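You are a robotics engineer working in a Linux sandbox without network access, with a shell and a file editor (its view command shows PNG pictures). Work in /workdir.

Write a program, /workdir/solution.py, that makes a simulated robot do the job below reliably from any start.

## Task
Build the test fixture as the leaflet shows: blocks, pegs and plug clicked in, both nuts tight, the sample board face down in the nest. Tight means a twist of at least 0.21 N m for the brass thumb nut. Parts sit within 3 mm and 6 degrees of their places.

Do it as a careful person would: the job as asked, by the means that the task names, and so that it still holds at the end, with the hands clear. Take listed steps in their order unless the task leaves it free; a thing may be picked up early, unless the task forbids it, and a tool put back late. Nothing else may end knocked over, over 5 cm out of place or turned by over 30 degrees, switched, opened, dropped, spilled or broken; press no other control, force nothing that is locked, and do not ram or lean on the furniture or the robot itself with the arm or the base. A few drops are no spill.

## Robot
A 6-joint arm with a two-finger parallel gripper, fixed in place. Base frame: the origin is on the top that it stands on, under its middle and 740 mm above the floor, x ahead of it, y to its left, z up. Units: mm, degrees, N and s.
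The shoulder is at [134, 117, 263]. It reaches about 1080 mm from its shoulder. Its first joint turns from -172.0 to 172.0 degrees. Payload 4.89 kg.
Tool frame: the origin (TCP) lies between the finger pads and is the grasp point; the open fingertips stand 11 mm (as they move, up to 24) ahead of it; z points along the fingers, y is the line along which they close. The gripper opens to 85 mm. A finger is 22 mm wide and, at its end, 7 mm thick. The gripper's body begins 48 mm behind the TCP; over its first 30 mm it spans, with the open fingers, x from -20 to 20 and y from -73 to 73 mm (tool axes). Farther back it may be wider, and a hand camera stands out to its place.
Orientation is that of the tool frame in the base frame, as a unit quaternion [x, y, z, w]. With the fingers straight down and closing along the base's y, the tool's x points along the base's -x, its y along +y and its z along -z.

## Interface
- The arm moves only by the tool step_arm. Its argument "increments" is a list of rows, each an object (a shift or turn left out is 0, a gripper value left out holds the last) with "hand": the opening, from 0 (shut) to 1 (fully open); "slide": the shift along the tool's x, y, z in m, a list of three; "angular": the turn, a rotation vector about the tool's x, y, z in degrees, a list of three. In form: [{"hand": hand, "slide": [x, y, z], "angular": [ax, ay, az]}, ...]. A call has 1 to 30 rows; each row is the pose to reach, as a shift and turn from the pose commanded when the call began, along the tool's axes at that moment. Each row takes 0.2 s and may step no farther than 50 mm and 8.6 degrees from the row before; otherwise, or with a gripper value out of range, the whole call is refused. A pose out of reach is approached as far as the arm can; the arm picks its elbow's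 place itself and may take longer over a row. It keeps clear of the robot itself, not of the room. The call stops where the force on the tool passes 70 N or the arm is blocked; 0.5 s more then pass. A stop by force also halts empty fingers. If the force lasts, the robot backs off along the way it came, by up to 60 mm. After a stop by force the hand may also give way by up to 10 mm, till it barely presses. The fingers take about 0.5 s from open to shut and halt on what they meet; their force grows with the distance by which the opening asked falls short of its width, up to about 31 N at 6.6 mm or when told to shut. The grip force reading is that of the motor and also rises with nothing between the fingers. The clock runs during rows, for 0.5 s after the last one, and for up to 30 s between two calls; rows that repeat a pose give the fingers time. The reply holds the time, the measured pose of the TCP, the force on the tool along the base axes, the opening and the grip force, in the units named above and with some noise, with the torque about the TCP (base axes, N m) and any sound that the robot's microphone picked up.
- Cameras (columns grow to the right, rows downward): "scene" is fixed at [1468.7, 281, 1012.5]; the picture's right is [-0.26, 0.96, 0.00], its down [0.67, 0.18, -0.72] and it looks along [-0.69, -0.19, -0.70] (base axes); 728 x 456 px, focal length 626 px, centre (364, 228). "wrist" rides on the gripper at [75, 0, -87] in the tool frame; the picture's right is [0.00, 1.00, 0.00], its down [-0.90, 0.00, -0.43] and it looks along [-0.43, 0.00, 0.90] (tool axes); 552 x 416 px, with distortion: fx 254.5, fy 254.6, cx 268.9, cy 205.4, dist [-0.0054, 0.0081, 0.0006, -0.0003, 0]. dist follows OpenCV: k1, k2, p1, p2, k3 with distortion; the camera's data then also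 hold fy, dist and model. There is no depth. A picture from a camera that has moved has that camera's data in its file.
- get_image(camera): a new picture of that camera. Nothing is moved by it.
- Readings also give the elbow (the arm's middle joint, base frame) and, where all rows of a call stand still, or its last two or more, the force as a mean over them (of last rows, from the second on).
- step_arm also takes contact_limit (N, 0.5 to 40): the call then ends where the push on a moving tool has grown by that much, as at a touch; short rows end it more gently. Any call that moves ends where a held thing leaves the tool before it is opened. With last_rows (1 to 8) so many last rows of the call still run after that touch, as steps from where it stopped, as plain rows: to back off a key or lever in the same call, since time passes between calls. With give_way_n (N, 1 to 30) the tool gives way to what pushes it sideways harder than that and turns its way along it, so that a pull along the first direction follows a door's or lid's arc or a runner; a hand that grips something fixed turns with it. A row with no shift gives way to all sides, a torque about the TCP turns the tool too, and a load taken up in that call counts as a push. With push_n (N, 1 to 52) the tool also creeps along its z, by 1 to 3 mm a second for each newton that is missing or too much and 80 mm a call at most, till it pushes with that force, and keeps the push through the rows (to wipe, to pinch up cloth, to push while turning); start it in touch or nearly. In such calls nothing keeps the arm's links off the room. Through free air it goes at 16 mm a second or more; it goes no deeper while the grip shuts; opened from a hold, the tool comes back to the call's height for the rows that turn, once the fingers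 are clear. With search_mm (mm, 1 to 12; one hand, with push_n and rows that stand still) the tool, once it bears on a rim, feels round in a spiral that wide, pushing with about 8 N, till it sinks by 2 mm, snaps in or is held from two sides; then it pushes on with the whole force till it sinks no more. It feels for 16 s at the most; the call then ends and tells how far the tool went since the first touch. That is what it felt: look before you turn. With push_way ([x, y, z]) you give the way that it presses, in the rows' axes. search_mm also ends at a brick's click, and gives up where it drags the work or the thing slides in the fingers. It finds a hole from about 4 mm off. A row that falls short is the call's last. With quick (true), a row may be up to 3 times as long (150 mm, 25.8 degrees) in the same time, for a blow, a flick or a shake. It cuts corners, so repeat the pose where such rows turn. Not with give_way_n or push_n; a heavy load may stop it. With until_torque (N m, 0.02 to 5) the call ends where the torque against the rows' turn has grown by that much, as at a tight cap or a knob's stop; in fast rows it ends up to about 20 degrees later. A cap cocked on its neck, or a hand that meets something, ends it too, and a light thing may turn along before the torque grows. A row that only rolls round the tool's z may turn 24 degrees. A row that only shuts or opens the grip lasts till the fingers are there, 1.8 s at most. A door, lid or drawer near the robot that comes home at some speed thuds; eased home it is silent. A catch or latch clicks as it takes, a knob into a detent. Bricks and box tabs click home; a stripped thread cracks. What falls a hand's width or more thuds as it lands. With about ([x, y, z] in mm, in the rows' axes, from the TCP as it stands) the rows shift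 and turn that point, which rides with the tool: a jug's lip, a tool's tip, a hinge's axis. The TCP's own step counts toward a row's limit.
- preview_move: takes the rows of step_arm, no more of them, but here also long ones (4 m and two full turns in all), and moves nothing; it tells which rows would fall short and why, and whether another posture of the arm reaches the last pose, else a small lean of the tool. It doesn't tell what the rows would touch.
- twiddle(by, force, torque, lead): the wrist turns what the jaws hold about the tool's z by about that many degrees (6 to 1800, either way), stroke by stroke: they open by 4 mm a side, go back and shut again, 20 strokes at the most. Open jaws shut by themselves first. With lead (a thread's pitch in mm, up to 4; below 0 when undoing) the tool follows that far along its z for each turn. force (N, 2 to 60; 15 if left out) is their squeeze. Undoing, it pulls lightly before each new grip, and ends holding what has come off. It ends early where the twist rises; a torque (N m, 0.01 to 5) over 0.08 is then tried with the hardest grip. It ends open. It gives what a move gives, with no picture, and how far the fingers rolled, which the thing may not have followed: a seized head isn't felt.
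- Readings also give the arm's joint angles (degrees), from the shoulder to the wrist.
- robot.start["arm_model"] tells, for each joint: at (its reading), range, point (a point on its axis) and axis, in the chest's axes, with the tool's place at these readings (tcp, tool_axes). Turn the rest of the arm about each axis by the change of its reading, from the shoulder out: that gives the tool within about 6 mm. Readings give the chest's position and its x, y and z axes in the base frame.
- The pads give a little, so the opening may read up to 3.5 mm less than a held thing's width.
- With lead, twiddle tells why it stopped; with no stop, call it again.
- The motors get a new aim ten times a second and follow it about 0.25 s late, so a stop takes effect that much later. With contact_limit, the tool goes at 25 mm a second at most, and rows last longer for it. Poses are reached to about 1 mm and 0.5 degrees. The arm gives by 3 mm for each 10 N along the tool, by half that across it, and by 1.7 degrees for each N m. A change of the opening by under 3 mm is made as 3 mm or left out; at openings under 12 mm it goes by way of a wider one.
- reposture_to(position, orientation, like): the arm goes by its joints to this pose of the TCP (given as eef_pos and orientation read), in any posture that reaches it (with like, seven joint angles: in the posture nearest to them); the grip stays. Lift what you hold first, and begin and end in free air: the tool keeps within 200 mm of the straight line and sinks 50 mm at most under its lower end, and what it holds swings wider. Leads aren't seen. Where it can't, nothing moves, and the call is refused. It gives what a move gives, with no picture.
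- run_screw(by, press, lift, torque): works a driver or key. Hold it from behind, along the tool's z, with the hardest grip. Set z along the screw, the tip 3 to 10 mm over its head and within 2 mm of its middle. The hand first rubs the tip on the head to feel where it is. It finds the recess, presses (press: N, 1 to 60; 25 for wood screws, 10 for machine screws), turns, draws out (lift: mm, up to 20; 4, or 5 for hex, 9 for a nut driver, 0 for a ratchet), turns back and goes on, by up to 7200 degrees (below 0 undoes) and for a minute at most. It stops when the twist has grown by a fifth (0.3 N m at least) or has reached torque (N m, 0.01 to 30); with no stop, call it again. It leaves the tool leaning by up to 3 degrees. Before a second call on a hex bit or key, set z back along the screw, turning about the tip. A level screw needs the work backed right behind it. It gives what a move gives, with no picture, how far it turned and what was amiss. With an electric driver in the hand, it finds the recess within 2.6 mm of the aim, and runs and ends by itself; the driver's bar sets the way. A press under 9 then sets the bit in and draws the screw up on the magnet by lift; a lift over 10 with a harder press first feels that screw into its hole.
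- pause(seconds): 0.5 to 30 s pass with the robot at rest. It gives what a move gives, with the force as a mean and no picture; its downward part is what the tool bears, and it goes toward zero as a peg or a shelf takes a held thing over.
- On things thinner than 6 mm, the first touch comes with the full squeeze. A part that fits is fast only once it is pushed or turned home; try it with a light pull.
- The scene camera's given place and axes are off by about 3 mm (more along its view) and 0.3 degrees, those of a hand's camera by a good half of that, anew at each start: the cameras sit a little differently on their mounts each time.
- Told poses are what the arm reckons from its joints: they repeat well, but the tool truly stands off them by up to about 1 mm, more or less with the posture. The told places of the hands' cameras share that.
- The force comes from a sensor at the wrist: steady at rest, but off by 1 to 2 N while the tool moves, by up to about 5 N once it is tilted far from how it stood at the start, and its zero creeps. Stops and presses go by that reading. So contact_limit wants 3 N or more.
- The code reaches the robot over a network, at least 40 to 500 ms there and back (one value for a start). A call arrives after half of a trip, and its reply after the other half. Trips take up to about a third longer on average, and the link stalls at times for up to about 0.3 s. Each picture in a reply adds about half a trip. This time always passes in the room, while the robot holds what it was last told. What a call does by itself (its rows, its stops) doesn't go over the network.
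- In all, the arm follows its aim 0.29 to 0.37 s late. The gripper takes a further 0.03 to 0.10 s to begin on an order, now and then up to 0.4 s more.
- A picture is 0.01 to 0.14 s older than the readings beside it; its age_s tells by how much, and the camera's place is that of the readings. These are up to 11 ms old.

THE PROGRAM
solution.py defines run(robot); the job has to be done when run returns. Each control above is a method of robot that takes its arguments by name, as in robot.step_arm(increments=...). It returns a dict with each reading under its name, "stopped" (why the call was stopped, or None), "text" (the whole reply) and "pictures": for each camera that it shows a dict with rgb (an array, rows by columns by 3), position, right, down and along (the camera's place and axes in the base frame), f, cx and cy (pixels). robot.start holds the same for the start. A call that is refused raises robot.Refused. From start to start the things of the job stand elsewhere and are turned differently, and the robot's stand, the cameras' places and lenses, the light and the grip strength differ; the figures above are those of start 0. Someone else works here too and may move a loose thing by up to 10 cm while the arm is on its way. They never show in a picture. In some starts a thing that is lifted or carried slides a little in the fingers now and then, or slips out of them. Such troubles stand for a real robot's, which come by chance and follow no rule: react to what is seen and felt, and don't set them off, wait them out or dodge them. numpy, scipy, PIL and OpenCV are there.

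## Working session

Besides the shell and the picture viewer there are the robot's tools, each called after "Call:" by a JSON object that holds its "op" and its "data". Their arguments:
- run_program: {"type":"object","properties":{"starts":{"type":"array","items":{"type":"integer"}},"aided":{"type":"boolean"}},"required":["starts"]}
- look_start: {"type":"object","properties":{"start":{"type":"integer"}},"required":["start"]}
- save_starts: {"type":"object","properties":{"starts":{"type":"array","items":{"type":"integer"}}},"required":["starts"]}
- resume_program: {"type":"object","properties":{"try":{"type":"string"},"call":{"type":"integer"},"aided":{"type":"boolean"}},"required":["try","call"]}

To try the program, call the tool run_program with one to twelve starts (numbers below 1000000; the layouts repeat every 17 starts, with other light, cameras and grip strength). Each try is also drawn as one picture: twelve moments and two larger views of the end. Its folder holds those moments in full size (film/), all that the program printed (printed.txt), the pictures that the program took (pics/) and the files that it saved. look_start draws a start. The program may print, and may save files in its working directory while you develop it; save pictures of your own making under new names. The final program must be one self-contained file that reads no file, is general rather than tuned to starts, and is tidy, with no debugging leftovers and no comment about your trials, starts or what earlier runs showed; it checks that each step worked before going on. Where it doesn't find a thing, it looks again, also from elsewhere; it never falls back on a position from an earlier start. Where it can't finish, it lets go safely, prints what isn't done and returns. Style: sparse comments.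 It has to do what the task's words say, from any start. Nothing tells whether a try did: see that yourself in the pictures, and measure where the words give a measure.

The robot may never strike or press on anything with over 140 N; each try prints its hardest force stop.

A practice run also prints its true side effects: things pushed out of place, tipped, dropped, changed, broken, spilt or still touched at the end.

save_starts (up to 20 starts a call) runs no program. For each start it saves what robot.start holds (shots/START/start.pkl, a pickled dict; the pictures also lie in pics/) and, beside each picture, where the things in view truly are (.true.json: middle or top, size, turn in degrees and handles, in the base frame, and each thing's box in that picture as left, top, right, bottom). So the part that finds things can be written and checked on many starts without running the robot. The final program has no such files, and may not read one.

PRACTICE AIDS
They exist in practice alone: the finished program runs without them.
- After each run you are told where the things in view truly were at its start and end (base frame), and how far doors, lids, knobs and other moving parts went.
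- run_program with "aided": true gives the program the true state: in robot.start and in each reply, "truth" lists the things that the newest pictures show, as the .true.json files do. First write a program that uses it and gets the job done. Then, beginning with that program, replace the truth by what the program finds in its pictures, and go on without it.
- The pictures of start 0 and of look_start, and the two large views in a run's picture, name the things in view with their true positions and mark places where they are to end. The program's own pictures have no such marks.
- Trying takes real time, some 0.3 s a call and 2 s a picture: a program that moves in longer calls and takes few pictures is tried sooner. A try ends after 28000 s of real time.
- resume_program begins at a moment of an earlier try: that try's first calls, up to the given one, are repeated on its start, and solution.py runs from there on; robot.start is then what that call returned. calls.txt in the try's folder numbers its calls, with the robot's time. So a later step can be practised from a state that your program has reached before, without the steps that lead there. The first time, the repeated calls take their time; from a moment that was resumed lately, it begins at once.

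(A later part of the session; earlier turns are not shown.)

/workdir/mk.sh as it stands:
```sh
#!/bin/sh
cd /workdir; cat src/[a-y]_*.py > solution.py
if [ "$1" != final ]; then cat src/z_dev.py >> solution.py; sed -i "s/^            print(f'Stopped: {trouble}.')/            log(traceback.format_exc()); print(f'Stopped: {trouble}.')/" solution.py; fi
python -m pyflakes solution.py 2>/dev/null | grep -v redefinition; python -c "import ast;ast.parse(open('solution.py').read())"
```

Call:
{"op": "run_program", "data": {"starts": [212,222,100,101,102,104,105,108,109,111,113,116], "aided": true}}

```text
start 212: the program ran to its end; ended at 1127 s after 423 calls; force stops 0; side effects: none; picture: runs/041_start212/film.png
truly, at the start (base frame, mm): nest plate middle [259.0, -206.0, 16.0], turned 99.0 degrees; green spring middle [425.0, -308.0, 19.0], turned 94.0 degrees; green spring middle [423.0, -268.0, 19.0], turned 94.0 degrees; green spring middle [420.0, -229.0, 19.0], turned 94.0 degrees; green spring middle [417.0, -189.0, 19.0], turned 94.0 degrees; sample board middle [157.0, -648.0, 19.0], turned -7.0 degrees; red probe block middle [367.0, -779.0, 23.0], turned 90.0 degrees; yellow probe block middle [367.0, -703.0, 23.0], turned 90.0 degrees; blue probe block middle [367.0, -855.0, 23.0], turned 90.0 degrees; coil coupler middle [367.0, -817.0, 19.0], turned 90.0 degrees; brass thumb nut middle [463.0, -138.0, 21.0], turned 94.0 degrees; brass thumb nut middle [414.0, -142.0, 21.0], turned 94.0 degrees; white guide peg middle [475.0, -305.0, 18.0], turned 94.0 degrees; white guide peg middle [473.0, -265.0, 18.0], turned 94.0 degrees; white guide peg middle [470.0, -225.0, 18.0], turned 94.0 degrees; white guide peg middle [467.0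, -185.0, 18.0], turned 94.0 degrees
truly, at the end (base frame, mm): nest plate middle [320.0, -481.0, 72.0], turned 90.0 degrees; green spring middle [370.0, -400.0, 45.0], turned 90.0 degrees; green spring middle [270.0, -400.0, 45.0], turned 86.0 degrees; sample board middle [320.0, -481.0, 71.0], turned 180.0 degrees; brass thumb nut middle [370.0, -560.0, 73.0], turned 67.0 degrees; brass thumb nut middle [270.0, -400.0, 73.0], turned 63.0 degrees; white guide peg middle [284.0, -511.0, 71.0], turned 0.0 degrees; white guide peg middle [356.0, -511.0, 71.0], turned -90.0 degrees; white guide peg middle [301.0, -451.0, 71.0], turned 0.0 degrees; white guide peg middle [356.0, -451.0, 71.0], turned 0.0 degrees; coding plug middle [320.0, -356.0, 47.0], turned 90.0 degrees; sample rest middle [157.0, -648.0, 7.0], turned 83.0 degrees; leaflet middle [4.0, -494.0, 133.0], turned 88.0 degrees; spring holder middle [444.0, -222.0, 7.0], turned 94.0 degrees; probe block holder middle [367.0, -779.0, 7.0], turned 90.0 degrees
The fixture is built.

start 222: the program ran to its end; ended at 1072 s after 436 calls; force stops 0; side effects: none; picture: runs/041_start222/film.png
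truly, at the start (base frame, mm): nest plate middle [286.0, -156.0, 16.0], turned 87.0 degrees; green spring middle [441.0, -330.0, 19.0], turned 92.0 degrees; green spring middle [440.0, -290.0, 19.0], turned 92.0 degrees; green spring middle [439.0, -250.0, 19.0], turned 92.0 degrees; green spring middle [438.0, -210.0, 19.0], turned 92.0 degrees; sample board middle [262.0, -733.0, 19.0], turned 4.0 degrees; red probe block middle [390.0, -760.0, 23.0], turned 113.0 degrees; yellow probe block middle [360.0, -690.0, 23.0], turned 113.0 degrees; blue probe block middle [420.0, -830.0, 23.0], turned 113.0 degrees; coil coupler middle [405.0, -795.0, 19.0], turned 113.0 degrees; brass thumb nut middle [486.0, -161.0, 21.0], turned 92.0 degrees; brass thumb nut middle [436.0, -163.0, 21.0], turned 92.0 degrees; white guide peg middle [491.0, -328.0, 18.0], turned 92.0 degrees; white guide peg middle [490.0, -288.0, 18.0], turned 92.0 degrees; white guide peg middle [489.0, -248.0, 18.0], turned 92.0 degrees; white guide peg middle [488.0, -208.0, 18.0], turned 92.0 degrees
truly, at the end (base frame, mm): nest plate middle [320.0, -481.0, 72.0], turned 90.0 degrees; green spring middle [371.0, -560.0, 45.0], turned 90.0 degrees; green spring middle [371.0, -400.0, 45.0], turned 89.0 degrees; sample board middle [321.0, -481.0, 71.0], turned 180.0 degrees; brass thumb nut middle [370.0, -560.0, 73.0], turned 49.0 degrees; brass thumb nut middle [270.0, -400.0, 73.0], turned 5.0 degrees; white guide peg middle [284.0, -511.0, 71.0], turned 1.0 degrees; white guide peg middle [356.0, -511.0, 71.0], turned -90.0 degrees; white guide peg middle [301.0, -451.0, 71.0], turned -180.0 degrees; white guide peg middle [356.0, -451.0, 71.0], turned 0.0 degrees; coding plug middle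 [320.0, -356.0, 47.0], turned 90.0 degrees; leaflet middle [86.0, -538.0, 133.0], turned 97.0 degrees; spring holder middle [464.0, -244.0, 7.0], turned 92.0 degrees; sample rest middle [262.0, -733.0, 7.0], turned 94.0 degrees; probe block holder middle [390.0, -760.0, 7.0], turned 113.0 degrees
The fixture is built.

start 100: the program ran to its end; ended at 1045 s after 465 calls; force stops 0; side effects: none; picture: runs/041_start100/film.png
truly, at the start (base frame, mm): nest plate middle [640.0, 324.0, 16.0], turned 44.0 degrees; green spring middle [636.0, 89.0, 19.0], turned 45.0 degrees; green spring middle [664.0, 118.0, 19.0], turned 45.0 degrees; green spring middle [693.0, 146.0, 19.0], turned 45.0 degrees; green spring middle [721.0, 174.0, 19.0], turned 45.0 degrees; sample board middle [238.0, -26.0, 19.0], turned -78.0 degrees; red probe block middle [320.0, -201.0, 23.0], turned 42.0 degrees; yellow probe block middle [376.0, -149.0, 23.0], turned 42.0 degrees; blue probe block middle [264.0, -252.0, 23.0], turned 42.0 degrees; coil coupler middle [292.0, -226.0, 19.0], turned 42.0 degrees; brass thumb nut middle [790.0, 171.0, 21.0], turned 45.0 degrees; brass thumb nut middle [755.0, 207.0, 21.0], turned 45.0 degrees; white guide peg middle [671.0, 54.0, 18.0], turned 45.0 degrees; white guide peg middle [699.0, 82.0, 18.0], turned 45.0 degrees; white guide peg middle [728.0, 110.0, 18.0], turned 45.0 degrees; white guide peg middle [756.0, 138.0, 18.0], turned 45.0 degrees
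truly, at the end (base frame, mm): nest plate middle [452.0, 70.0, 72.0], turned 45.0 degrees; green spring middle [431.0, -21.0, 45.0], turned 56.0 degrees; green spring middle [360.0, 49.0, 45.0], turned 73.0 degrees; green spring middle [473.0, 162.0, 45.0], turned 40.0 degrees; sample board middle [452.0, 71.0, 71.0], turned 136.0 degrees; brass thumb nut middle [431.0, -21.0, 73.0], turned 21.0 degrees; brass thumb nut middle [474.0, 163.0, 73.0], turned 29.0 degrees; white guide peg middle [406.0, 75.0, 71.0], turned -46.0 degrees; white guide peg middle [456.0, 24.0, 71.0], turned 135.0 degrees; white guide peg middle [460.0, 105.0, 71.0], turned 135.0 degrees; white guide peg middle [499.0, 66.0, 71.0], turned -45.0 degrees; coding plug middle [540.0, 159.0, 47.0], turned 45.0 degrees; leaflet middle [335.0, 302.0, 133.0], turned 42.0 degrees
The fixture is built.

start 101: the program ran to its end; ended at 1045 s after 384 calls; force stops 0; side effects: none; picture: runs/041_start101/film.png
truly, at the start (base frame, mm): nest plate middle [668.0, 325.0, 16.0], turned 61.0 degrees; green spring middle [666.0, 113.0, 19.0], turned 46.0 degrees; green spring middle [694.0, 141.0, 19.0], turned 46.0 degrees; green spring middle [722.0, 170.0, 19.0], turned 46.0 degrees; green spring middle [749.0, 199.0, 19.0], turned 46.0 degrees; sample board middle [278.0, -53.0, 19.0], turned -39.0 degrees; red probe block middle [390.0, -195.0, 23.0], turned 39.0 degrees; yellow probe block middle [449.0, -148.0, 23.0], turned 39.0 degrees; blue probe block middle [331.0, -243.0, 23.0], turned 39.0 degrees; coil coupler middle [360.0, -219.0, 19.0], turned 39.0 degrees; brass thumb nut middle [818.0, 199.0, 21.0], turned 46.0 degrees; brass thumb nut middle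 [782.0, 233.0, 21.0], turned 46.0 degrees; white guide peg middle [703.0, 78.0, 18.0], turned 46.0 degrees; white guide peg middle [730.0, 107.0, 18.0], turned 46.0 degrees; white guide peg middle [758.0, 136.0, 18.0], turned 46.0 degrees; white guide peg middle [785.0, 165.0, 18.0], turned 46.0 degrees
truly, at the end (base frame, mm): nest plate middle [453.0, 71.0, 72.0], turned 45.0 degrees; sample board middle [453.0, 71.0, 71.0], turned 135.0 degrees; blue probe block middle [456.0, 74.0, 43.0], turned 45.0 degrees; brass thumb nut middle [431.0, -21.0, 73.0], turned 19.0 degrees; brass thumb nut middle [474.0, 163.0, 73.0], turned 22.0 degrees; white guide peg middle [406.0, 75.0, 71.0], turned -134.0 degrees; white guide peg middle [457.0, 25.0, 71.0], turned -135.0 degrees; white guide peg middle [461.0, 106.0, 71.0], turned -45.0 degrees; white guide peg middle [499.0, 67.0, 71.0], turned 45.0 degrees; coding plug middle [540.0, 158.0, 47.0], turned 45.0 degrees; sample rest middle [278.0, -53.0, 7.0], turned 51.0 degrees; leaflet middle [229.0, 304.0, 133.0], turned 33.0 degrees; probe block holder middle [390.0, -195.0, 7.0], turned 39.0 degrees; spring holder middle [743.0, 157.0, 7.0], turned 46.0 degrees
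The fixture is built.

start 102: the program ran to its end; ended at 1115 s after 451 calls; force stops 0; side effects: none; picture: runs/041_start102/film.png
truly, at the start (base frame, mm): nest plate middle [645.0, 337.0, 16.0], turned 25.0 degrees; green spring middle [683.0, 158.0, 19.0], turned 41.0 degrees; green spring middle [713.0, 184.0, 19.0], turned 41.0 degrees; green spring middle [743.0, 210.0, 19.0], turned 41.0 degrees; green spring middle [774.0, 236.0, 19.0], turned 41.0 degrees; sample board middle [284.0, -3.0, 19.0], turned -61.0 degrees; red probe block middle [318.0, -185.0, 23.0], turned 43.0 degrees; yellow probe block middle [374.0, -134.0, 23.0], turned 43.0 degrees; blue probe block middle [262.0, -236.0, 23.0], turned 43.0 degrees; coil coupler middle [290.0, -211.0, 19.0], turned 43.0 degrees; brass thumb nut middle [842.0, 229.0, 21.0], turned 41.0 degrees; brass thumb nut middle [810.0, 267.0, 21.0], turned 41.0 degrees; white guide peg middle [715.0, 120.0, 18.0], turned 41.0 degrees; white guide peg middle [745.0, 146.0, 18.0], turned 41.0 degrees; white guide peg middle [776.0, 172.0, 18.0], turned 41.0 degrees; white guide peg middle [806.0, 198.0, 18.0], turned 41.0 degrees
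truly, at the end (base frame, mm): nest plate middle [453.0, 71.0, 72.0], turned 45.0 degrees; sample board middle [453.0, 71.0, 71.0], turned 135.0 degrees; blue probe block middle [456.0, 74.0, 43.0], turned 45.0 degrees; brass thumb nut middle [431.0, -21.0, 73.0], turned -40.0 degrees; brass thumb nut middle [474.0, 163.0, 73.0], turned 18.0 degrees; white guide peg middle [407.0, 75.0, 71.0], turned -45.0 degrees; white guide peg middle [457.0, 24.0, 71.0], turned -134.0 degrees; white guide peg middle [461.0, 105.0, 71.0], turned -45.0 degrees; white guide peg middle [500.0, 67.0, 71.0], turned 45.0 degrees; coding plug middle [540.0, 158.0, 47.0], turned 45.0 degrees; sample rest middle [284.0, -3.0, 7.0], turned 29.0 degrees; leaflet middle [306.0, 357.0, 133.0], turned 39.0 degrees; probe block holder middle [318.0, -185.0, 7.0], turned 43.0 degrees; spring holder middle [763.0, 194.0, 7.0], turned 41.0 degrees
The fixture is built.

start 104: the program ran to its end; ended at 1125 s after 478 calls; force stops 0; side effects: none; picture: runs/041_start104/film.png
truly, at the start (base frame, mm): nest plate middle [622.0, 418.0, 16.0], turned 53.0 degrees; green spring middle [710.0, 179.0, 19.0], turned 63.0 degrees; green spring middle [728.0, 215.0, 19.0], turned 63.0 degrees; green spring middle [746.0, 251.0, 19.0], turned 63.0 degrees; green spring middle [764.0, 286.0, 19.0], turned 63.0 degrees; sample board middle [205.0, -106.0, 19.0], turned -22.0 degrees; red probe block middle [302.0, -199.0, 23.0], turned 64.0 degrees; yellow probe block middle [335.0, -131.0, 23.0], turned 64.0 degrees; blue probe block middle [269.0, -268.0, 23.0], turned 64.0 degrees; coil coupler middle [286.0, -234.0, 19.0], turned 64.0 degrees; brass thumb nut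 middle [830.0, 306.0, 21.0], turned 63.0 degrees; brass thumb nut middle [785.0, 328.0, 21.0], turned 63.0 degrees; white guide peg middle [754.0, 157.0, 18.0], turned 63.0 degrees; white guide peg middle [772.0, 192.0, 18.0], turned 63.0 degrees; white guide peg middle [790.0, 228.0, 18.0], turned 63.0 degrees; white guide peg middle [808.0, 264.0, 18.0], turned 63.0 degrees
truly, at the end (base frame, mm): nest plate middle [452.0, 70.0, 72.0], turned 45.0 degrees; green spring middle [361.0, 49.0, 45.0], turned 44.0 degrees; green spring middle [474.0, 162.0, 45.0], turned 47.0 degrees; sample board middle [453.0, 70.0, 71.0], turned 135.0 degrees; yellow probe block middle [444.0, 62.0, 43.0], turned 45.0 degrees; brass thumb nut middle [431.0, -21.0, 73.0], turned 19.0 degrees; brass thumb nut middle [474.0, 163.0, 73.0], turned 20.0 degrees; white guide peg middle [406.0, 74.0, 71.0], turned -45.0 degrees; white guide peg middle [456.0, 24.0, 71.0], turned -135.0 degrees; white guide peg middle [460.0, 105.0, 71.0], turned 135.0 degrees; white guide peg middle [499.0, 66.0, 71.0], turned -45.0 degrees; coding plug middle [540.0, 158.0, 47.0], turned 45.0 degrees; leaflet middle [284.0, 309.0, 133.0], turned 62.0 degrees
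The fixture is built.

start 105: the program ran to its end; ended at 1238 s after 460 calls; force stops 0; side effects: none; picture: runs/041_start105/film.png
truly, at the start (base frame, mm): nest plate middle [621.0, 417.0, 16.0], turned 65.0 degrees; green spring middle [715.0, 164.0, 19.0], turned 61.0 degrees; green spring middle [734.0, 199.0, 19.0], turned 61.0 degrees; green spring middle [754.0, 234.0, 19.0], turned 61.0 degrees; green spring middle [773.0, 269.0, 19.0], turned 61.0 degrees; sample board middle [271.0, -117.0, 19.0], turned -23.0 degrees; red probe block middle [363.0, -210.0, 23.0], turned 46.0 degrees; yellow probe block middle [416.0, -156.0, 23.0], turned 46.0 degrees; blue probe block middle [310.0, -265.0, 23.0], turned 46.0 degrees; coil coupler middle [337.0, -238.0, 19.0], turned 46.0 degrees; brass thumb nut middle [840.0, 285.0, 21.0], turned 61.0 degrees; brass thumb nut middle [796.0, 310.0, 21.0], turned 61.0 degrees; white guide peg middle [758.0, 140.0, 18.0], turned 61.0 degrees; white guide peg middle [778.0, 175.0, 18.0], turned 61.0 degrees; white guide peg middle [797.0, 210.0, 18.0], turned 61.0 degrees; white guide peg middle [817.0, 244.0, 18.0], turned 61.0 degrees
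truly, at the end (base frame, mm): nest plate middle [452.0, 70.0, 72.0], turned 45.0 degrees; green spring middle [361.0, 50.0, 45.0], turned 45.0 degrees; green spring middle [545.0, 92.0, 45.0], turned 45.0 degrees; green spring middle [474.0, 163.0, 45.0], turned 45.0 degrees; sample board middle [452.0, 71.0, 71.0], turned 135.0 degrees; brass thumb nut middle [431.0, -21.0, 73.0], turned 20.0 degrees; brass thumb nut middle [474.0, 163.0, 73.0], turned 20.0 degrees; white guide peg middle [406.0, 74.0, 71.0], turned -45.0 degrees; white guide peg middle [456.0, 24.0, 71.0], turned -134.0 degrees; white guide peg middle [460.0, 105.0, 71.0], turned 135.0 degrees; white guide peg middle [499.0, 66.0, 71.0], turned -45.0 degrees; coding plug middle [540.0, 158.0, 47.0], turned 45.0 degrees; leaflet middle [277.0, 323.0, 133.0], turned 46.0 degrees
The fixture is built.

start 108: the program ran to its end; ended at 1117 s after 459 calls; force stops 0; side effects: none; picture: runs/041_start108/film.png
truly, at the start (base frame, mm): nest plate middle [681.0, 356.0, 16.0], turned 49.0 degrees; green spring middle [717.0, 222.0, 19.0], turned 46.0 degrees; green spring middle [745.0, 251.0, 19.0], turned 46.0 degrees; green spring middle [772.0, 280.0, 19.0], turned 46.0 degrees; green spring middle [800.0, 309.0, 19.0], turned 46.0 degrees; sample board middle [293.0, -42.0, 19.0], turned -57.0 degrees; red probe block middle [401.0, -138.0, 23.0], turned 34.0 degrees; yellow probe block middle [464.0, -96.0, 23.0], turned 34.0 degrees; blue probe block middle [339.0, -181.0, 23.0], turned 34.0 degrees; coil coupler middle [370.0, -159.0, 19.0], turned 34.0 degrees; brass thumb nut middle [868.0, 308.0, 21.0], turned 46.0 degrees; brass thumb nut middle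 [832.0, 343.0, 21.0], turned 46.0 degrees; white guide peg middle [753.0, 187.0, 18.0], turned 46.0 degrees; white guide peg middle [781.0, 216.0, 18.0], turned 46.0 degrees; white guide peg middle [808.0, 245.0, 18.0], turned 46.0 degrees; white guide peg middle [836.0, 274.0, 18.0], turned 46.0 degrees
truly, at the end (base frame, mm): nest plate middle [452.0, 70.0, 72.0], turned 45.0 degrees; green spring middle [361.0, 49.0, 45.0], turned -45.0 degrees; green spring middle [545.0, 92.0, 45.0], turned 45.0 degrees; green spring middle [474.0, 163.0, 45.0], turned 44.0 degrees; sample board middle [452.0, 69.0, 71.0], turned 135.0 degrees; brass thumb nut middle [431.0, -21.0, 73.0], turned 19.0 degrees; brass thumb nut middle [474.0, 163.0, 73.0], turned 18.0 degrees; white guide peg middle [406.0, 74.0, 71.0], turned -45.0 degrees; white guide peg middle [456.0, 23.0, 71.0], turned -135.0 degrees; white guide peg middle [460.0, 105.0, 71.0], turned 45.0 degrees; white guide peg middle [499.0, 66.0, 71.0], turned 45.0 degrees; coding plug middle [540.0, 158.0, 47.0], turned 45.0 degrees; leaflet middle [281.0, 244.0, 133.0], turned 55.0 degrees
The fixture is built.

start 109: the program ran to its end; ended at 1145 s after 421 calls; force stops 0; side effects: none; picture: runs/041_start109/film.png
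truly, at the start (base frame, mm): nest plate middle [605.0, 309.0, 16.0], turned 24.0 degrees; green spring middle [701.0, 197.0, 19.0], turned 43.0 degrees; green spring middle [730.0, 224.0, 19.0], turned 43.0 degrees; green spring middle [759.0, 252.0, 19.0], turned 43.0 degrees; green spring middle [789.0, 279.0, 19.0], turned 43.0 degrees; sample board middle [288.0, -7.0, 19.0], turned -54.0 degrees; red probe block middle [370.0, -177.0, 23.0], turned 46.0 degrees; yellow probe block middle [424.0, -123.0, 23.0], turned 46.0 degrees; blue probe block middle [317.0, -231.0, 23.0], turned 46.0 degrees; coil coupler middle [344.0, -204.0, 19.0], turned 46.0 degrees; brass thumb nut middle [857.0, 275.0, 21.0], turned 43.0 degrees; brass thumb nut middle [823.0, 311.0, 21.0], turned 43.0 degrees; white guide peg middle [735.0, 161.0, 18.0], turned 43.0 degrees; white guide peg middle [764.0, 188.0, 18.0], turned 43.0 degrees; white guide peg middle [794.0, 215.0, 18.0], turned 43.0 degrees; white guide peg middle [823.0, 243.0, 18.0], turned 43.0 degrees
truly, at the end (base frame, mm): nest plate middle [452.0, 70.0, 72.0], turned 45.0 degrees; green spring middle [361.0, 50.0, 45.0], turned 46.0 degrees; green spring middle [474.0, 163.0, 45.0], turned 35.0 degrees; sample board middle [453.0, 70.0, 71.0], turned 136.0 degrees; yellow probe block middle [444.0, 62.0, 43.0], turned 45.0 degrees; brass thumb nut middle [431.0, -21.0, 73.0], turned 21.0 degrees; brass thumb nut middle [474.0, 163.0, 73.0], turned 20.0 degrees; white guide peg middle [406.0, 74.0, 71.0], turned -135.0 degrees; white guide peg middle [456.0, 24.0, 71.0], turned -134.0 degrees; white guide peg middle [460.0, 105.0, 71.0], turned 135.0 degrees; white guide peg middle [499.0, 66.0, 71.0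], turned -45.0 degrees; coding plug middle [540.0, 158.0, 47.0], turned 45.0 degrees; leaflet middle [333.0, 317.0, 133.0], turned 45.0 degrees
The fixture is built.

start 111: the program ran to its end; ended at 1229 s after 526 calls; force stops 0; side effects: none; picture: runs/041_start111/film.png
truly, at the start (base frame, mm): nest plate middle [622.0, 386.0, 16.0], turned 30.0 degrees; green spring middle [673.0, 225.0, 19.0], turned 40.0 degrees; green spring middle [703.0, 251.0, 19.0], turned 40.0 degrees; green spring middle [734.0, 276.0, 19.0], turned 40.0 degrees; green spring middle [765.0, 302.0, 19.0], turned 40.0 degrees; sample board middle [274.0, -43.0, 19.0], turned -21.0 degrees; red probe block middle [300.0, -223.0, 23.0], turned 66.0 degrees; yellow probe block middle [331.0, -154.0, 23.0], turned 66.0 degrees; blue probe block middle [269.0, -293.0, 23.0], turned 66.0 degrees; coil coupler middle [285.0, -258.0, 19.0], turned 66.0 degrees; brass thumb nut middle [833.0, 293.0, 21.0], turned 40.0 degrees; brass thumb nut middle [801.0, 332.0, 21.0], turned 40.0 degrees; white guide peg middle [705.0, 187.0, 18.0], turned 40.0 degrees; white guide peg middle [735.0, 212.0, 18.0], turned 40.0 degrees; white guide peg middle [766.0, 238.0, 18.0], turned 40.0 degrees; white guide peg middle [797.0, 263.0, 18.0], turned 40.0 degrees
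truly, at the end (base frame, mm): nest plate middle [452.0, 70.0, 72.0], turned 45.0 degrees; green spring middle [361.0, 49.0, 45.0], turned 46.0 degrees; green spring middle [545.0, 92.0, 45.0], turned 141.0 degrees; green spring middle [474.0, 163.0, 45.0], turned 38.0 degrees; sample board middle [453.0, 70.0, 71.0], turned 135.0 degrees; brass thumb nut middle [431.0, -21.0, 73.0], turned 17.0 degrees; brass thumb nut middle [474.0, 163.0, 73.0], turned 20.0 degrees; white guide peg middle [406.0, 74.0, 71.0], turned -45.0 degrees; white guide peg middle [457.0, 24.0, 71.0], turned -135.0 degrees; white guide peg middle [460.0, 105.0, 71.0], turned 136.0 degrees; white guide peg middle [499.0, 66.0, 71.0], turned -45.0 degrees; coding plug middle [540.0, 158.0, 47.0], turned 45.0 degrees; leaflet middle [278.0, 238.0, 133.0], turned 54.0 degrees
The fixture is built.

start 113: the program ran to its end; ended at 1128 s after 435 calls; force stops 0; side effects: none; picture: runs/041_start113/film.png
truly, at the start (base frame, mm): nest plate middle [306.0, -174.0, 16.0], turned 97.0 degrees; green spring middle [436.0, -335.0, 19.0], turned 92.0 degrees; green spring middle [435.0, -295.0, 19.0], turned 92.0 degrees; green spring middle [433.0, -255.0, 19.0], turned 92.0 degrees; green spring middle [432.0, -215.0, 19.0], turned 92.0 degrees; sample board middle [240.0, -713.0, 19.0], turned 10.0 degrees; red probe block middle [367.0, -775.0, 23.0], turned 99.0 degrees; yellow probe block middle [355.0, -700.0, 23.0], turned 99.0 degrees; blue probe block middle [379.0, -850.0, 23.0], turned 99.0 degrees; coil coupler middle [373.0, -812.0, 19.0], turned 99.0 degrees; brass thumb nut middle [481.0, -166.0, 21.0], turned 92.0 degrees; brass thumb nut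 middle [431.0, -168.0, 21.0], turned 92.0 degrees; white guide peg middle [486.0, -333.0, 18.0], turned 92.0 degrees; white guide peg middle [485.0, -293.0, 18.0], turned 92.0 degrees; white guide peg middle [483.0, -253.0, 18.0], turned 92.0 degrees; white guide peg middle [482.0, -213.0, 18.0], turned 92.0 degrees
truly, at the end (base frame, mm): nest plate middle [320.0, -480.0, 72.0], turned 90.0 degrees; sample board middle [320.0, -480.0, 71.0], turned 180.0 degrees; brass thumb nut middle [370.0, -560.0, 73.0], turned -11.0 degrees; brass thumb nut middle [270.0, -400.0, 73.0], turned 63.0 degrees; white guide peg middle [285.0, -510.0, 71.0], turned 1.0 degrees; white guide peg middle [356.0, -511.0, 71.0], turned -90.0 degrees; white guide peg middle [302.0, -450.0, 71.0], turned 180.0 degrees; white guide peg middle [356.0, -451.0, 71.0], turned 0.0 degrees; coding plug middle [320.0, -356.0, 47.0], turned 90.0 degrees; leaflet middle [61.0, -604.0, 133.0], turned 98.0 degrees; sample rest middle [240.0, -713.0, 7.0], turned 100.0 degrees; spring holder middle [458.0, -249.0, 7.0], turned 92.0 degrees; probe block holder middle [367.0, -775.0, 7.0], turned 99.0 degrees
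The fixture is built.

start 116: the program ran to its end; ended at 1030 s after 411 calls; force stops 0; side effects: none; picture: runs/041_start116/film.png
truly, at the start (base frame, mm): nest plate middle [632.0, 394.0, 16.0], turned 60.0 degrees; green spring middle [650.0, 205.0, 19.0], turned 25.0 degrees; green spring middle [686.0, 222.0, 19.0], turned 25.0 degrees; green spring middle [723.0, 239.0, 19.0], turned 25.0 degrees; green spring middle [759.0, 256.0, 19.0], turned 25.0 degrees; sample board middle [251.0, -43.0, 19.0], turned -39.0 degrees; red probe block middle [331.0, -139.0, 23.0], turned 38.0 degrees; yellow probe block middle [391.0, -92.0, 23.0], turned 38.0 degrees; blue probe block middle [271.0, -186.0, 23.0], turned 38.0 degrees; coil coupler middle [301.0, -163.0, 19.0], turned 38.0 degrees; brass thumb nut middle [823.0, 231.0, 21.0], turned 25.0 degrees; brass thumb nut middle [801.0, 276.0, 21.0], turned 25.0 degrees; white guide peg middle [671.0, 160.0, 18.0], turned 25.0 degrees; white guide peg middle [707.0, 177.0, 18.0], turned 25.0 degrees; white guide peg middle [744.0, 194.0, 18.0], turned 25.0 degrees; white guide peg middle [780.0, 211.0, 18.0], turned 25.0 degrees
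truly, at the end (base frame, mm): nest plate middle [452.0, 70.0, 72.0], turned 45.0 degrees; green spring middle [360.0, 50.0, 45.0], turned 45.0 degrees; green spring middle [544.0, 92.0, 45.0], turned 45.0 degrees; green spring middle [474.0, 163.0, 45.0], turned 45.0 degrees; sample board middle [453.0, 70.0, 71.0], turned 134.0 degrees; yellow probe block middle [444.0, 62.0, 43.0], turned 45.0 degrees; brass thumb nut middle [431.0, -21.0, 73.0], turned -72.0 degrees; brass thumb nut middle [474.0, 163.0, 73.0], turned 17.0 degrees; white guide peg middle [406.0, 75.0, 71.0], turned -45.0 degrees; white guide peg middle [456.0, 24.0, 71.0], turned -135.0 degrees; white guide peg middle [460.0, 105.0, 71.0], turned 45.0 degrees; white guide peg middle [499.0, 66.0, 71.0], turned 45.0 degrees; coding plug middle [540.0, 158.0, 47.0], turned 45.0 degrees; leaflet middle [292.0, 270.0, 133.0], turned 51.0 degrees
The fixture is built.
```

```bash
cd /workdir; for d in runs/041_*; do echo == $d; grep -h "FORCED FALL\|TROUBLE\|POSE\|plan plate\|HELD plate\|thud" $d/log.txt | cut -c1-170 | grep -v "^[0-9]* t[0-9]"; done
```

```text
== runs/041_start100
      plan plate 10 w14 cost 0.0 lean 0->0 goal tilt 0  0.6s
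FORCED FALL plate 0.32
TROUBLE Lost ('forced',) lower<thread_on
POSE plate 3 q2.77 [609. 241.  33.] tilt 11 err [-1.   0.6 -1. ] true tilt 11 114s
      plan plate 10 w14 cost 0.0 lean 11->0 goal tilt 0  1.0s
187 PIC 037_lower_plate HELD plate off(tool) [-0.64 -0.99 -0.25] tilt 0/0 yaw 45.0/45
TROUBLE Lost ('it left the fingers',) travel<carry<click_in
POSE peg 3 q1.74 [668.  64.  25.] tilt 0 err [-1.2  0.3  0. ] true tilt 0 7s
== runs/041_start101
      plan plate 10 w14 cost 0.0 lean 0->0 goal tilt 0  0.3s
FORCED FALL plate 0.46
TROUBLE Lost ('forced',) lower<thread_on
POSE plate 3 q2.69 [619. 197.  36.] tilt 11 err [-0.6 -0.1 -0.6] true tilt 11 109s
      plan plate 10 w14 cost 0.0 lean 12->0 goal tilt 0  1.2s
FORCED FALL plate 0.54
TROUBLE Lost ('forced',) lower<thread_on
POSE plate 3 q2.52 [588. 178.  52.] tilt 24 err [-0.5  0.4 -1.5] true tilt 24 101s
      plan plate 10 w14 cost 0.0 lean 24->0 goal tilt 0  1.1s
200 PIC 043_lower_plate HELD plate off(tool) [-0.39 -0.99 -0.3 ] tilt 0/1 yaw 45.0/45
== runs/041_start102
TROUBLE Lost ('it left the fingers',) flip_board
POSE board 3 q1.79 [544. -15.   5.] tilt 0 err [ 0.1 -0.3  0.2] true tilt 0 35s
      plan plate 10 w14 cost 0.0 lean 0->0 goal tilt 0  1.0s
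FORCED FALL plate 0.93
TROUBLE Lost ('forced',) lower<thread_on
POSE plate 3 q2.71 [473.  70.  83.] tilt 10 err [ 0.2  0.2 -1.4] true tilt 10 122s
      plan plate 10 w14 cost 0.0 lean 10->0 goal tilt 0  0.9s
FORCED FALL plate 0.99
TROUBLE Lost ('forced',) lower<thread_on
POSE plate 3 q2.62 [453.  71.  72.] tilt 0 err [-0.2  0.1  0. ] true tilt 0 95s
== runs/041_start104
      plan plate 10 w14 cost 0.0 lean 0->0 goal tilt 0  0.3s
FORCED FALL plate 0.47
TROUBLE Lost ('forced',) lower<thread_on
POSE plate 3 q2.72 [589. 238.  35.] tilt 12 err [ 0.4 -0.  -1.1] true tilt 12 119s
      plan plate 10 w14 cost 0.0 lean 12->0 goal tilt 0  0.9s
FORCED FALL plate 0.56
TROUBLE Lost ('forced',) lower<thread_on
POSE plate 3 q2.48 [574. 176.  57.] tilt 27 err [-0.1  0.3 -0.1] true tilt 27 118s
      plan plate 10 w14 cost 0.0 lean 27->0 goal tilt 0  0.8s
219 PIC 044_lower_plate HELD plate off(tool) [-0.07 -1.03 -0.29] tilt 1/0 yaw 45.0/45
== runs/041_start105
      plan plate 10 w14 cost 0.0 lean 0->0 goal tilt 0  0.5s
TROUBLE Lost ('it left the fingers',) fetch<thread_on
POSE plate 3 q2.66 [620. 415.  16.] tilt 0 err [-0.6  0.2  0. ] true tilt 0 126s
      plan plate 10 w14 cost 0.0 lean 0->0 goal tilt 0  0.4s
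FORCED FALL plate 0.90
TROUBLE Lost ('forced',) lower<thread_on
POSE plate 3 q2.64 [472.  78.  86.] tilt 8 err [-1.  -0.3 -0.7] true tilt 8 122s
      plan plate 10 w14 cost 0.0 lean 8->0 goal tilt 0  0.7s
201 PIC 041_lower_plate HELD plate off(tool) [-0.01 -0.64 -0.72] tilt 0/0 yaw 45.0/45
== runs/041_start108
      plan plate 10 w14 cost 0.0 lean 0->0 goal tilt 0  0.7s
FORCED FALL plate 0.86
TROUBLE Lost ('forced',) lower<thread_on
POSE plate 3 q2.67 [481.  67.  83.] tilt 7 err [-0.7  0.1  0.4] true tilt 7 135s
      plan plate 10 w14 cost 0.0 lean 7->0 goal tilt 0  0.6s
FORCED FALL plate 0.46
TROUBLE Lost ('forced',) lower<thread_on
POSE plate 3 q2.69 [486.  61.  83.] tilt 7 err [-1.2  0.6 -0. ] true tilt 7 116s
      plan plate 10 w14 cost 0.0 lean 7->0 goal tilt 0  0.7s
211 PIC 041_lower_plate HELD plate off(tool) [-0.46 -0.84  0.05] tilt 0/0 yaw 45.0/45
== runs/041_start109
      plan plate 10 w14 cost 0.0 lean 0->0 goal tilt 0  0.5s
FORCED FALL plate 0.88
TROUBLE Lost ('forced',) lower<thread_on
POSE plate 3 q2.61 [471.  79.  97.] tilt 5 err [ 0.2  0.6 -0.2] true tilt 5 126s
      plan plate 10 w14 cost 0.0 lean 5->0 goal tilt 0  0.6s
FORCED FALL plate 0.71
TROUBLE Lost ('forced',) lower<thread_on
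POSE plate 3 q2.63 [461.  69.  97.] tilt 5 err [-0.6  0.1  0.1] true tilt 5 115s
      plan plate 10 w14 cost 0.0 lean 5->0 goal tilt 0  0.4s
220 PIC 042_lower_plate HELD plate off(tool) [ 0.68  0.01 -0.55] tilt 0/0 yaw 45.0/45
== runs/041_start111
TROUBLE Lost ('it left the fingers',) travel<carry<lower<thread_on
POSE spring 3 q2.58 [661. 134.   8.] tilt 90 err [ 0.9 -0.7  0.5] true tilt 90 8s
POSE spring 3 q2.84 [671.  89.  11.] tilt 0 err [ 0.9 -0.8  0. ] true tilt 0 27s
      plan plate 10 w14 cost 0.0 lean 0->0 goal tilt 0  1.3s
FORCED FALL plate 0.59
TROUBLE Lost ('forced',) lower<thread_on
POSE plate 3 q2.58 [565. 188.  56.] tilt 27 err [ 0.7 -0.8 -1. ] true tilt 27 104s
      plan plate 10 w14 cost 0.0 lean 27->0 goal tilt 0  1.0s
FORCED FALL plate 0.65
TROUBLE Lost ('forced',) lower<thread_on
POSE plate 3 q2.78 [545. 111.  58.] tilt 11 err [ 0.2 -1.  -1.8] true tilt 11 62s
      plan plate 10 w14 cost 0.0 lean 11->0 goal tilt 0  0.2s
262 PIC 056_lower_plate HELD plate off(tool) [ 1.16 -0.66  0.01] tilt 0/0 yaw 45.0/45
== runs/041_start113
TROUBLE Lost ('it left the fingers',) travel<carry<click_in
POSE red 3 q2.59 [ 327. -537.   51.] tilt 0 err [0.6 0.3 0. ] true tilt 0 30s
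      plan plate 10 w14 cost 0.0 lean 0->0 goal tilt 0  1.1s
FORCED FALL plate 0.49
TROUBLE Lost ('forced',) lower<thread_on
POSE plate 3 q2.68 [ 332. -297.   40.] tilt 14 err [ 0.1 -0.5 -0.6] true tilt 14 109s
      plan plate 10 w14 cost 0.0 lean 14->0 goal tilt 0  0.9s
FORCED FALL plate 0.66
TROUBLE Lost ('forced',) lower<thread_on
POSE plate 3 q2.65 [ 335. -417.   90.] tilt 12 err [-0.6  0.4 -0.5] true tilt 11 93s
      plan plate 10 w14 cost 0.0 lean 11->0 goal tilt 0  0.2s
219 PIC 047_lower_plate HELD plate off(tool) [ 0.16 -1.35 -0.11] tilt 0/0 yaw 90.0/90
== runs/041_start116
      plan plate 10 w14 cost 0.0 lean 0->0 goal tilt 0  0.4s
FORCED FALL plate 0.52
TROUBLE Lost ('forced',) lower<thread_on
POSE plate 3 q2.76 [585. 230.  41.] tilt 8 err [-0.7  1.3  0.2] true tilt 8 126s
      plan plate 10 w14 cost 0.0 lean 8->0 goal tilt 0  1.1s
FORCED FALL plate 0.71
TROUBLE Lost ('forced',) lower<thread_on
POSE plate 3 q2.64 [495. 100.  89.] tilt 10 err [-1.7  1.  -1. ] true tilt 10 115s
      plan plate 10 w14 cost 0.0 lean 10->0 goal tilt 0  0.6s
214 PIC 041_lower_plate HELD plate off(tool) [-0.56 -0.27  0.05] tilt 0/0 yaw 45.0/45
== runs/041_start212
      plan plate 10 w14 cost 0.0 lean 0->0 goal tilt 0  0.9s
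TROUBLE Lost ('the plate was not gripped',) take<fetch<thread_on
TROUBLE Trouble ('no place to look from',) look<look_round<locate
TROUBLE Trouble ('no place to look from',) look<look_round<locate
TROUBLE Trouble ('no place to look from',) look<look_round<locate
TROUBLE Trouble ('no place to look from',) look<look_round<locate
TROUBLE Trouble ('no place to look from',) look<look_round<locate
TROUBLE Trouble ('no place to look from',) look<look_round<locate
POSE plate 3 q2.47 [ 293. -145.   16.] tilt 0 err [-0.9  0.2  0. ] true tilt 0 115s
      plan plate 10 w14 cost 0.0 lean 0->0 goal tilt 0  0.7s
FORCED FALL plate 0.33
TROUBLE Lost ('forced',) lower<thread_on
TROUBLE Trouble ('no place to look from',) look<look_round<locate
POSE plate 3 q2.22 [ 314. -230.   16.] tilt 0 err [-2.2 -0.2 -4. ] true tilt 2 107s
      plan plate 10 w14 cost 0.0 lean 2->0 goal tilt 0  0.9s
FORCED FALL plate 0.76
TROUBLE Lost ('forced',) lower<thread_on
POSE plate 3 q2.61 [ 340. -465.   83.] tilt 10 err [-1.  -0.2 -0.3] true tilt 10 29s
      plan plate 10 w14 cost 0.0 lean 10->0 goal tilt 0  0.1s
235 PIC 050_lower_plate HELD plate off(tool) [-1.02 -1.3  -0.81] tilt 1/0 yaw 90.0/90
== runs/041_start222
      plan plate 10 w14 cost 0.0 lean 0->0 goal tilt 0  0.1s
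FORCED FALL plate 0.76
TROUBLE Lost ('forced',) lower<thread_on
POSE plate 3 q2.67 [ 322. -411.   93.] tilt 12 err [ 0.5 -0.8 -0.2] true tilt 11 86s
      plan plate 10 w14 cost 0.0 lean 12->0 goal tilt 0  1.0s
FORCED FALL plate 0.45
TROUBLE Lost ('forced',) lower<thread_on
POSE plate 3 q2.78 [ 311. -465.   86.] tilt 10 err [ 0.2 -1.3 -0.1] true tilt 10 109s
      plan plate 10 w14 cost 0.0 lean 10->0 goal tilt 0  1.0s
207 PIC 043_lower_plate HELD plate off(tool) [ 0.7  -0.29 -0.36] tilt 1/0 yaw 90.0/90
```

```bash
cd /workdir; ./mk.sh final; cp solution.py final_042.py; wc solution.py; awk 'length>120' solution.py; python -m pyflakes solution.py 2>&1 | head
```

```text
 1816 11201 89956 solution.py
python3.13: No module named pyflakes
```

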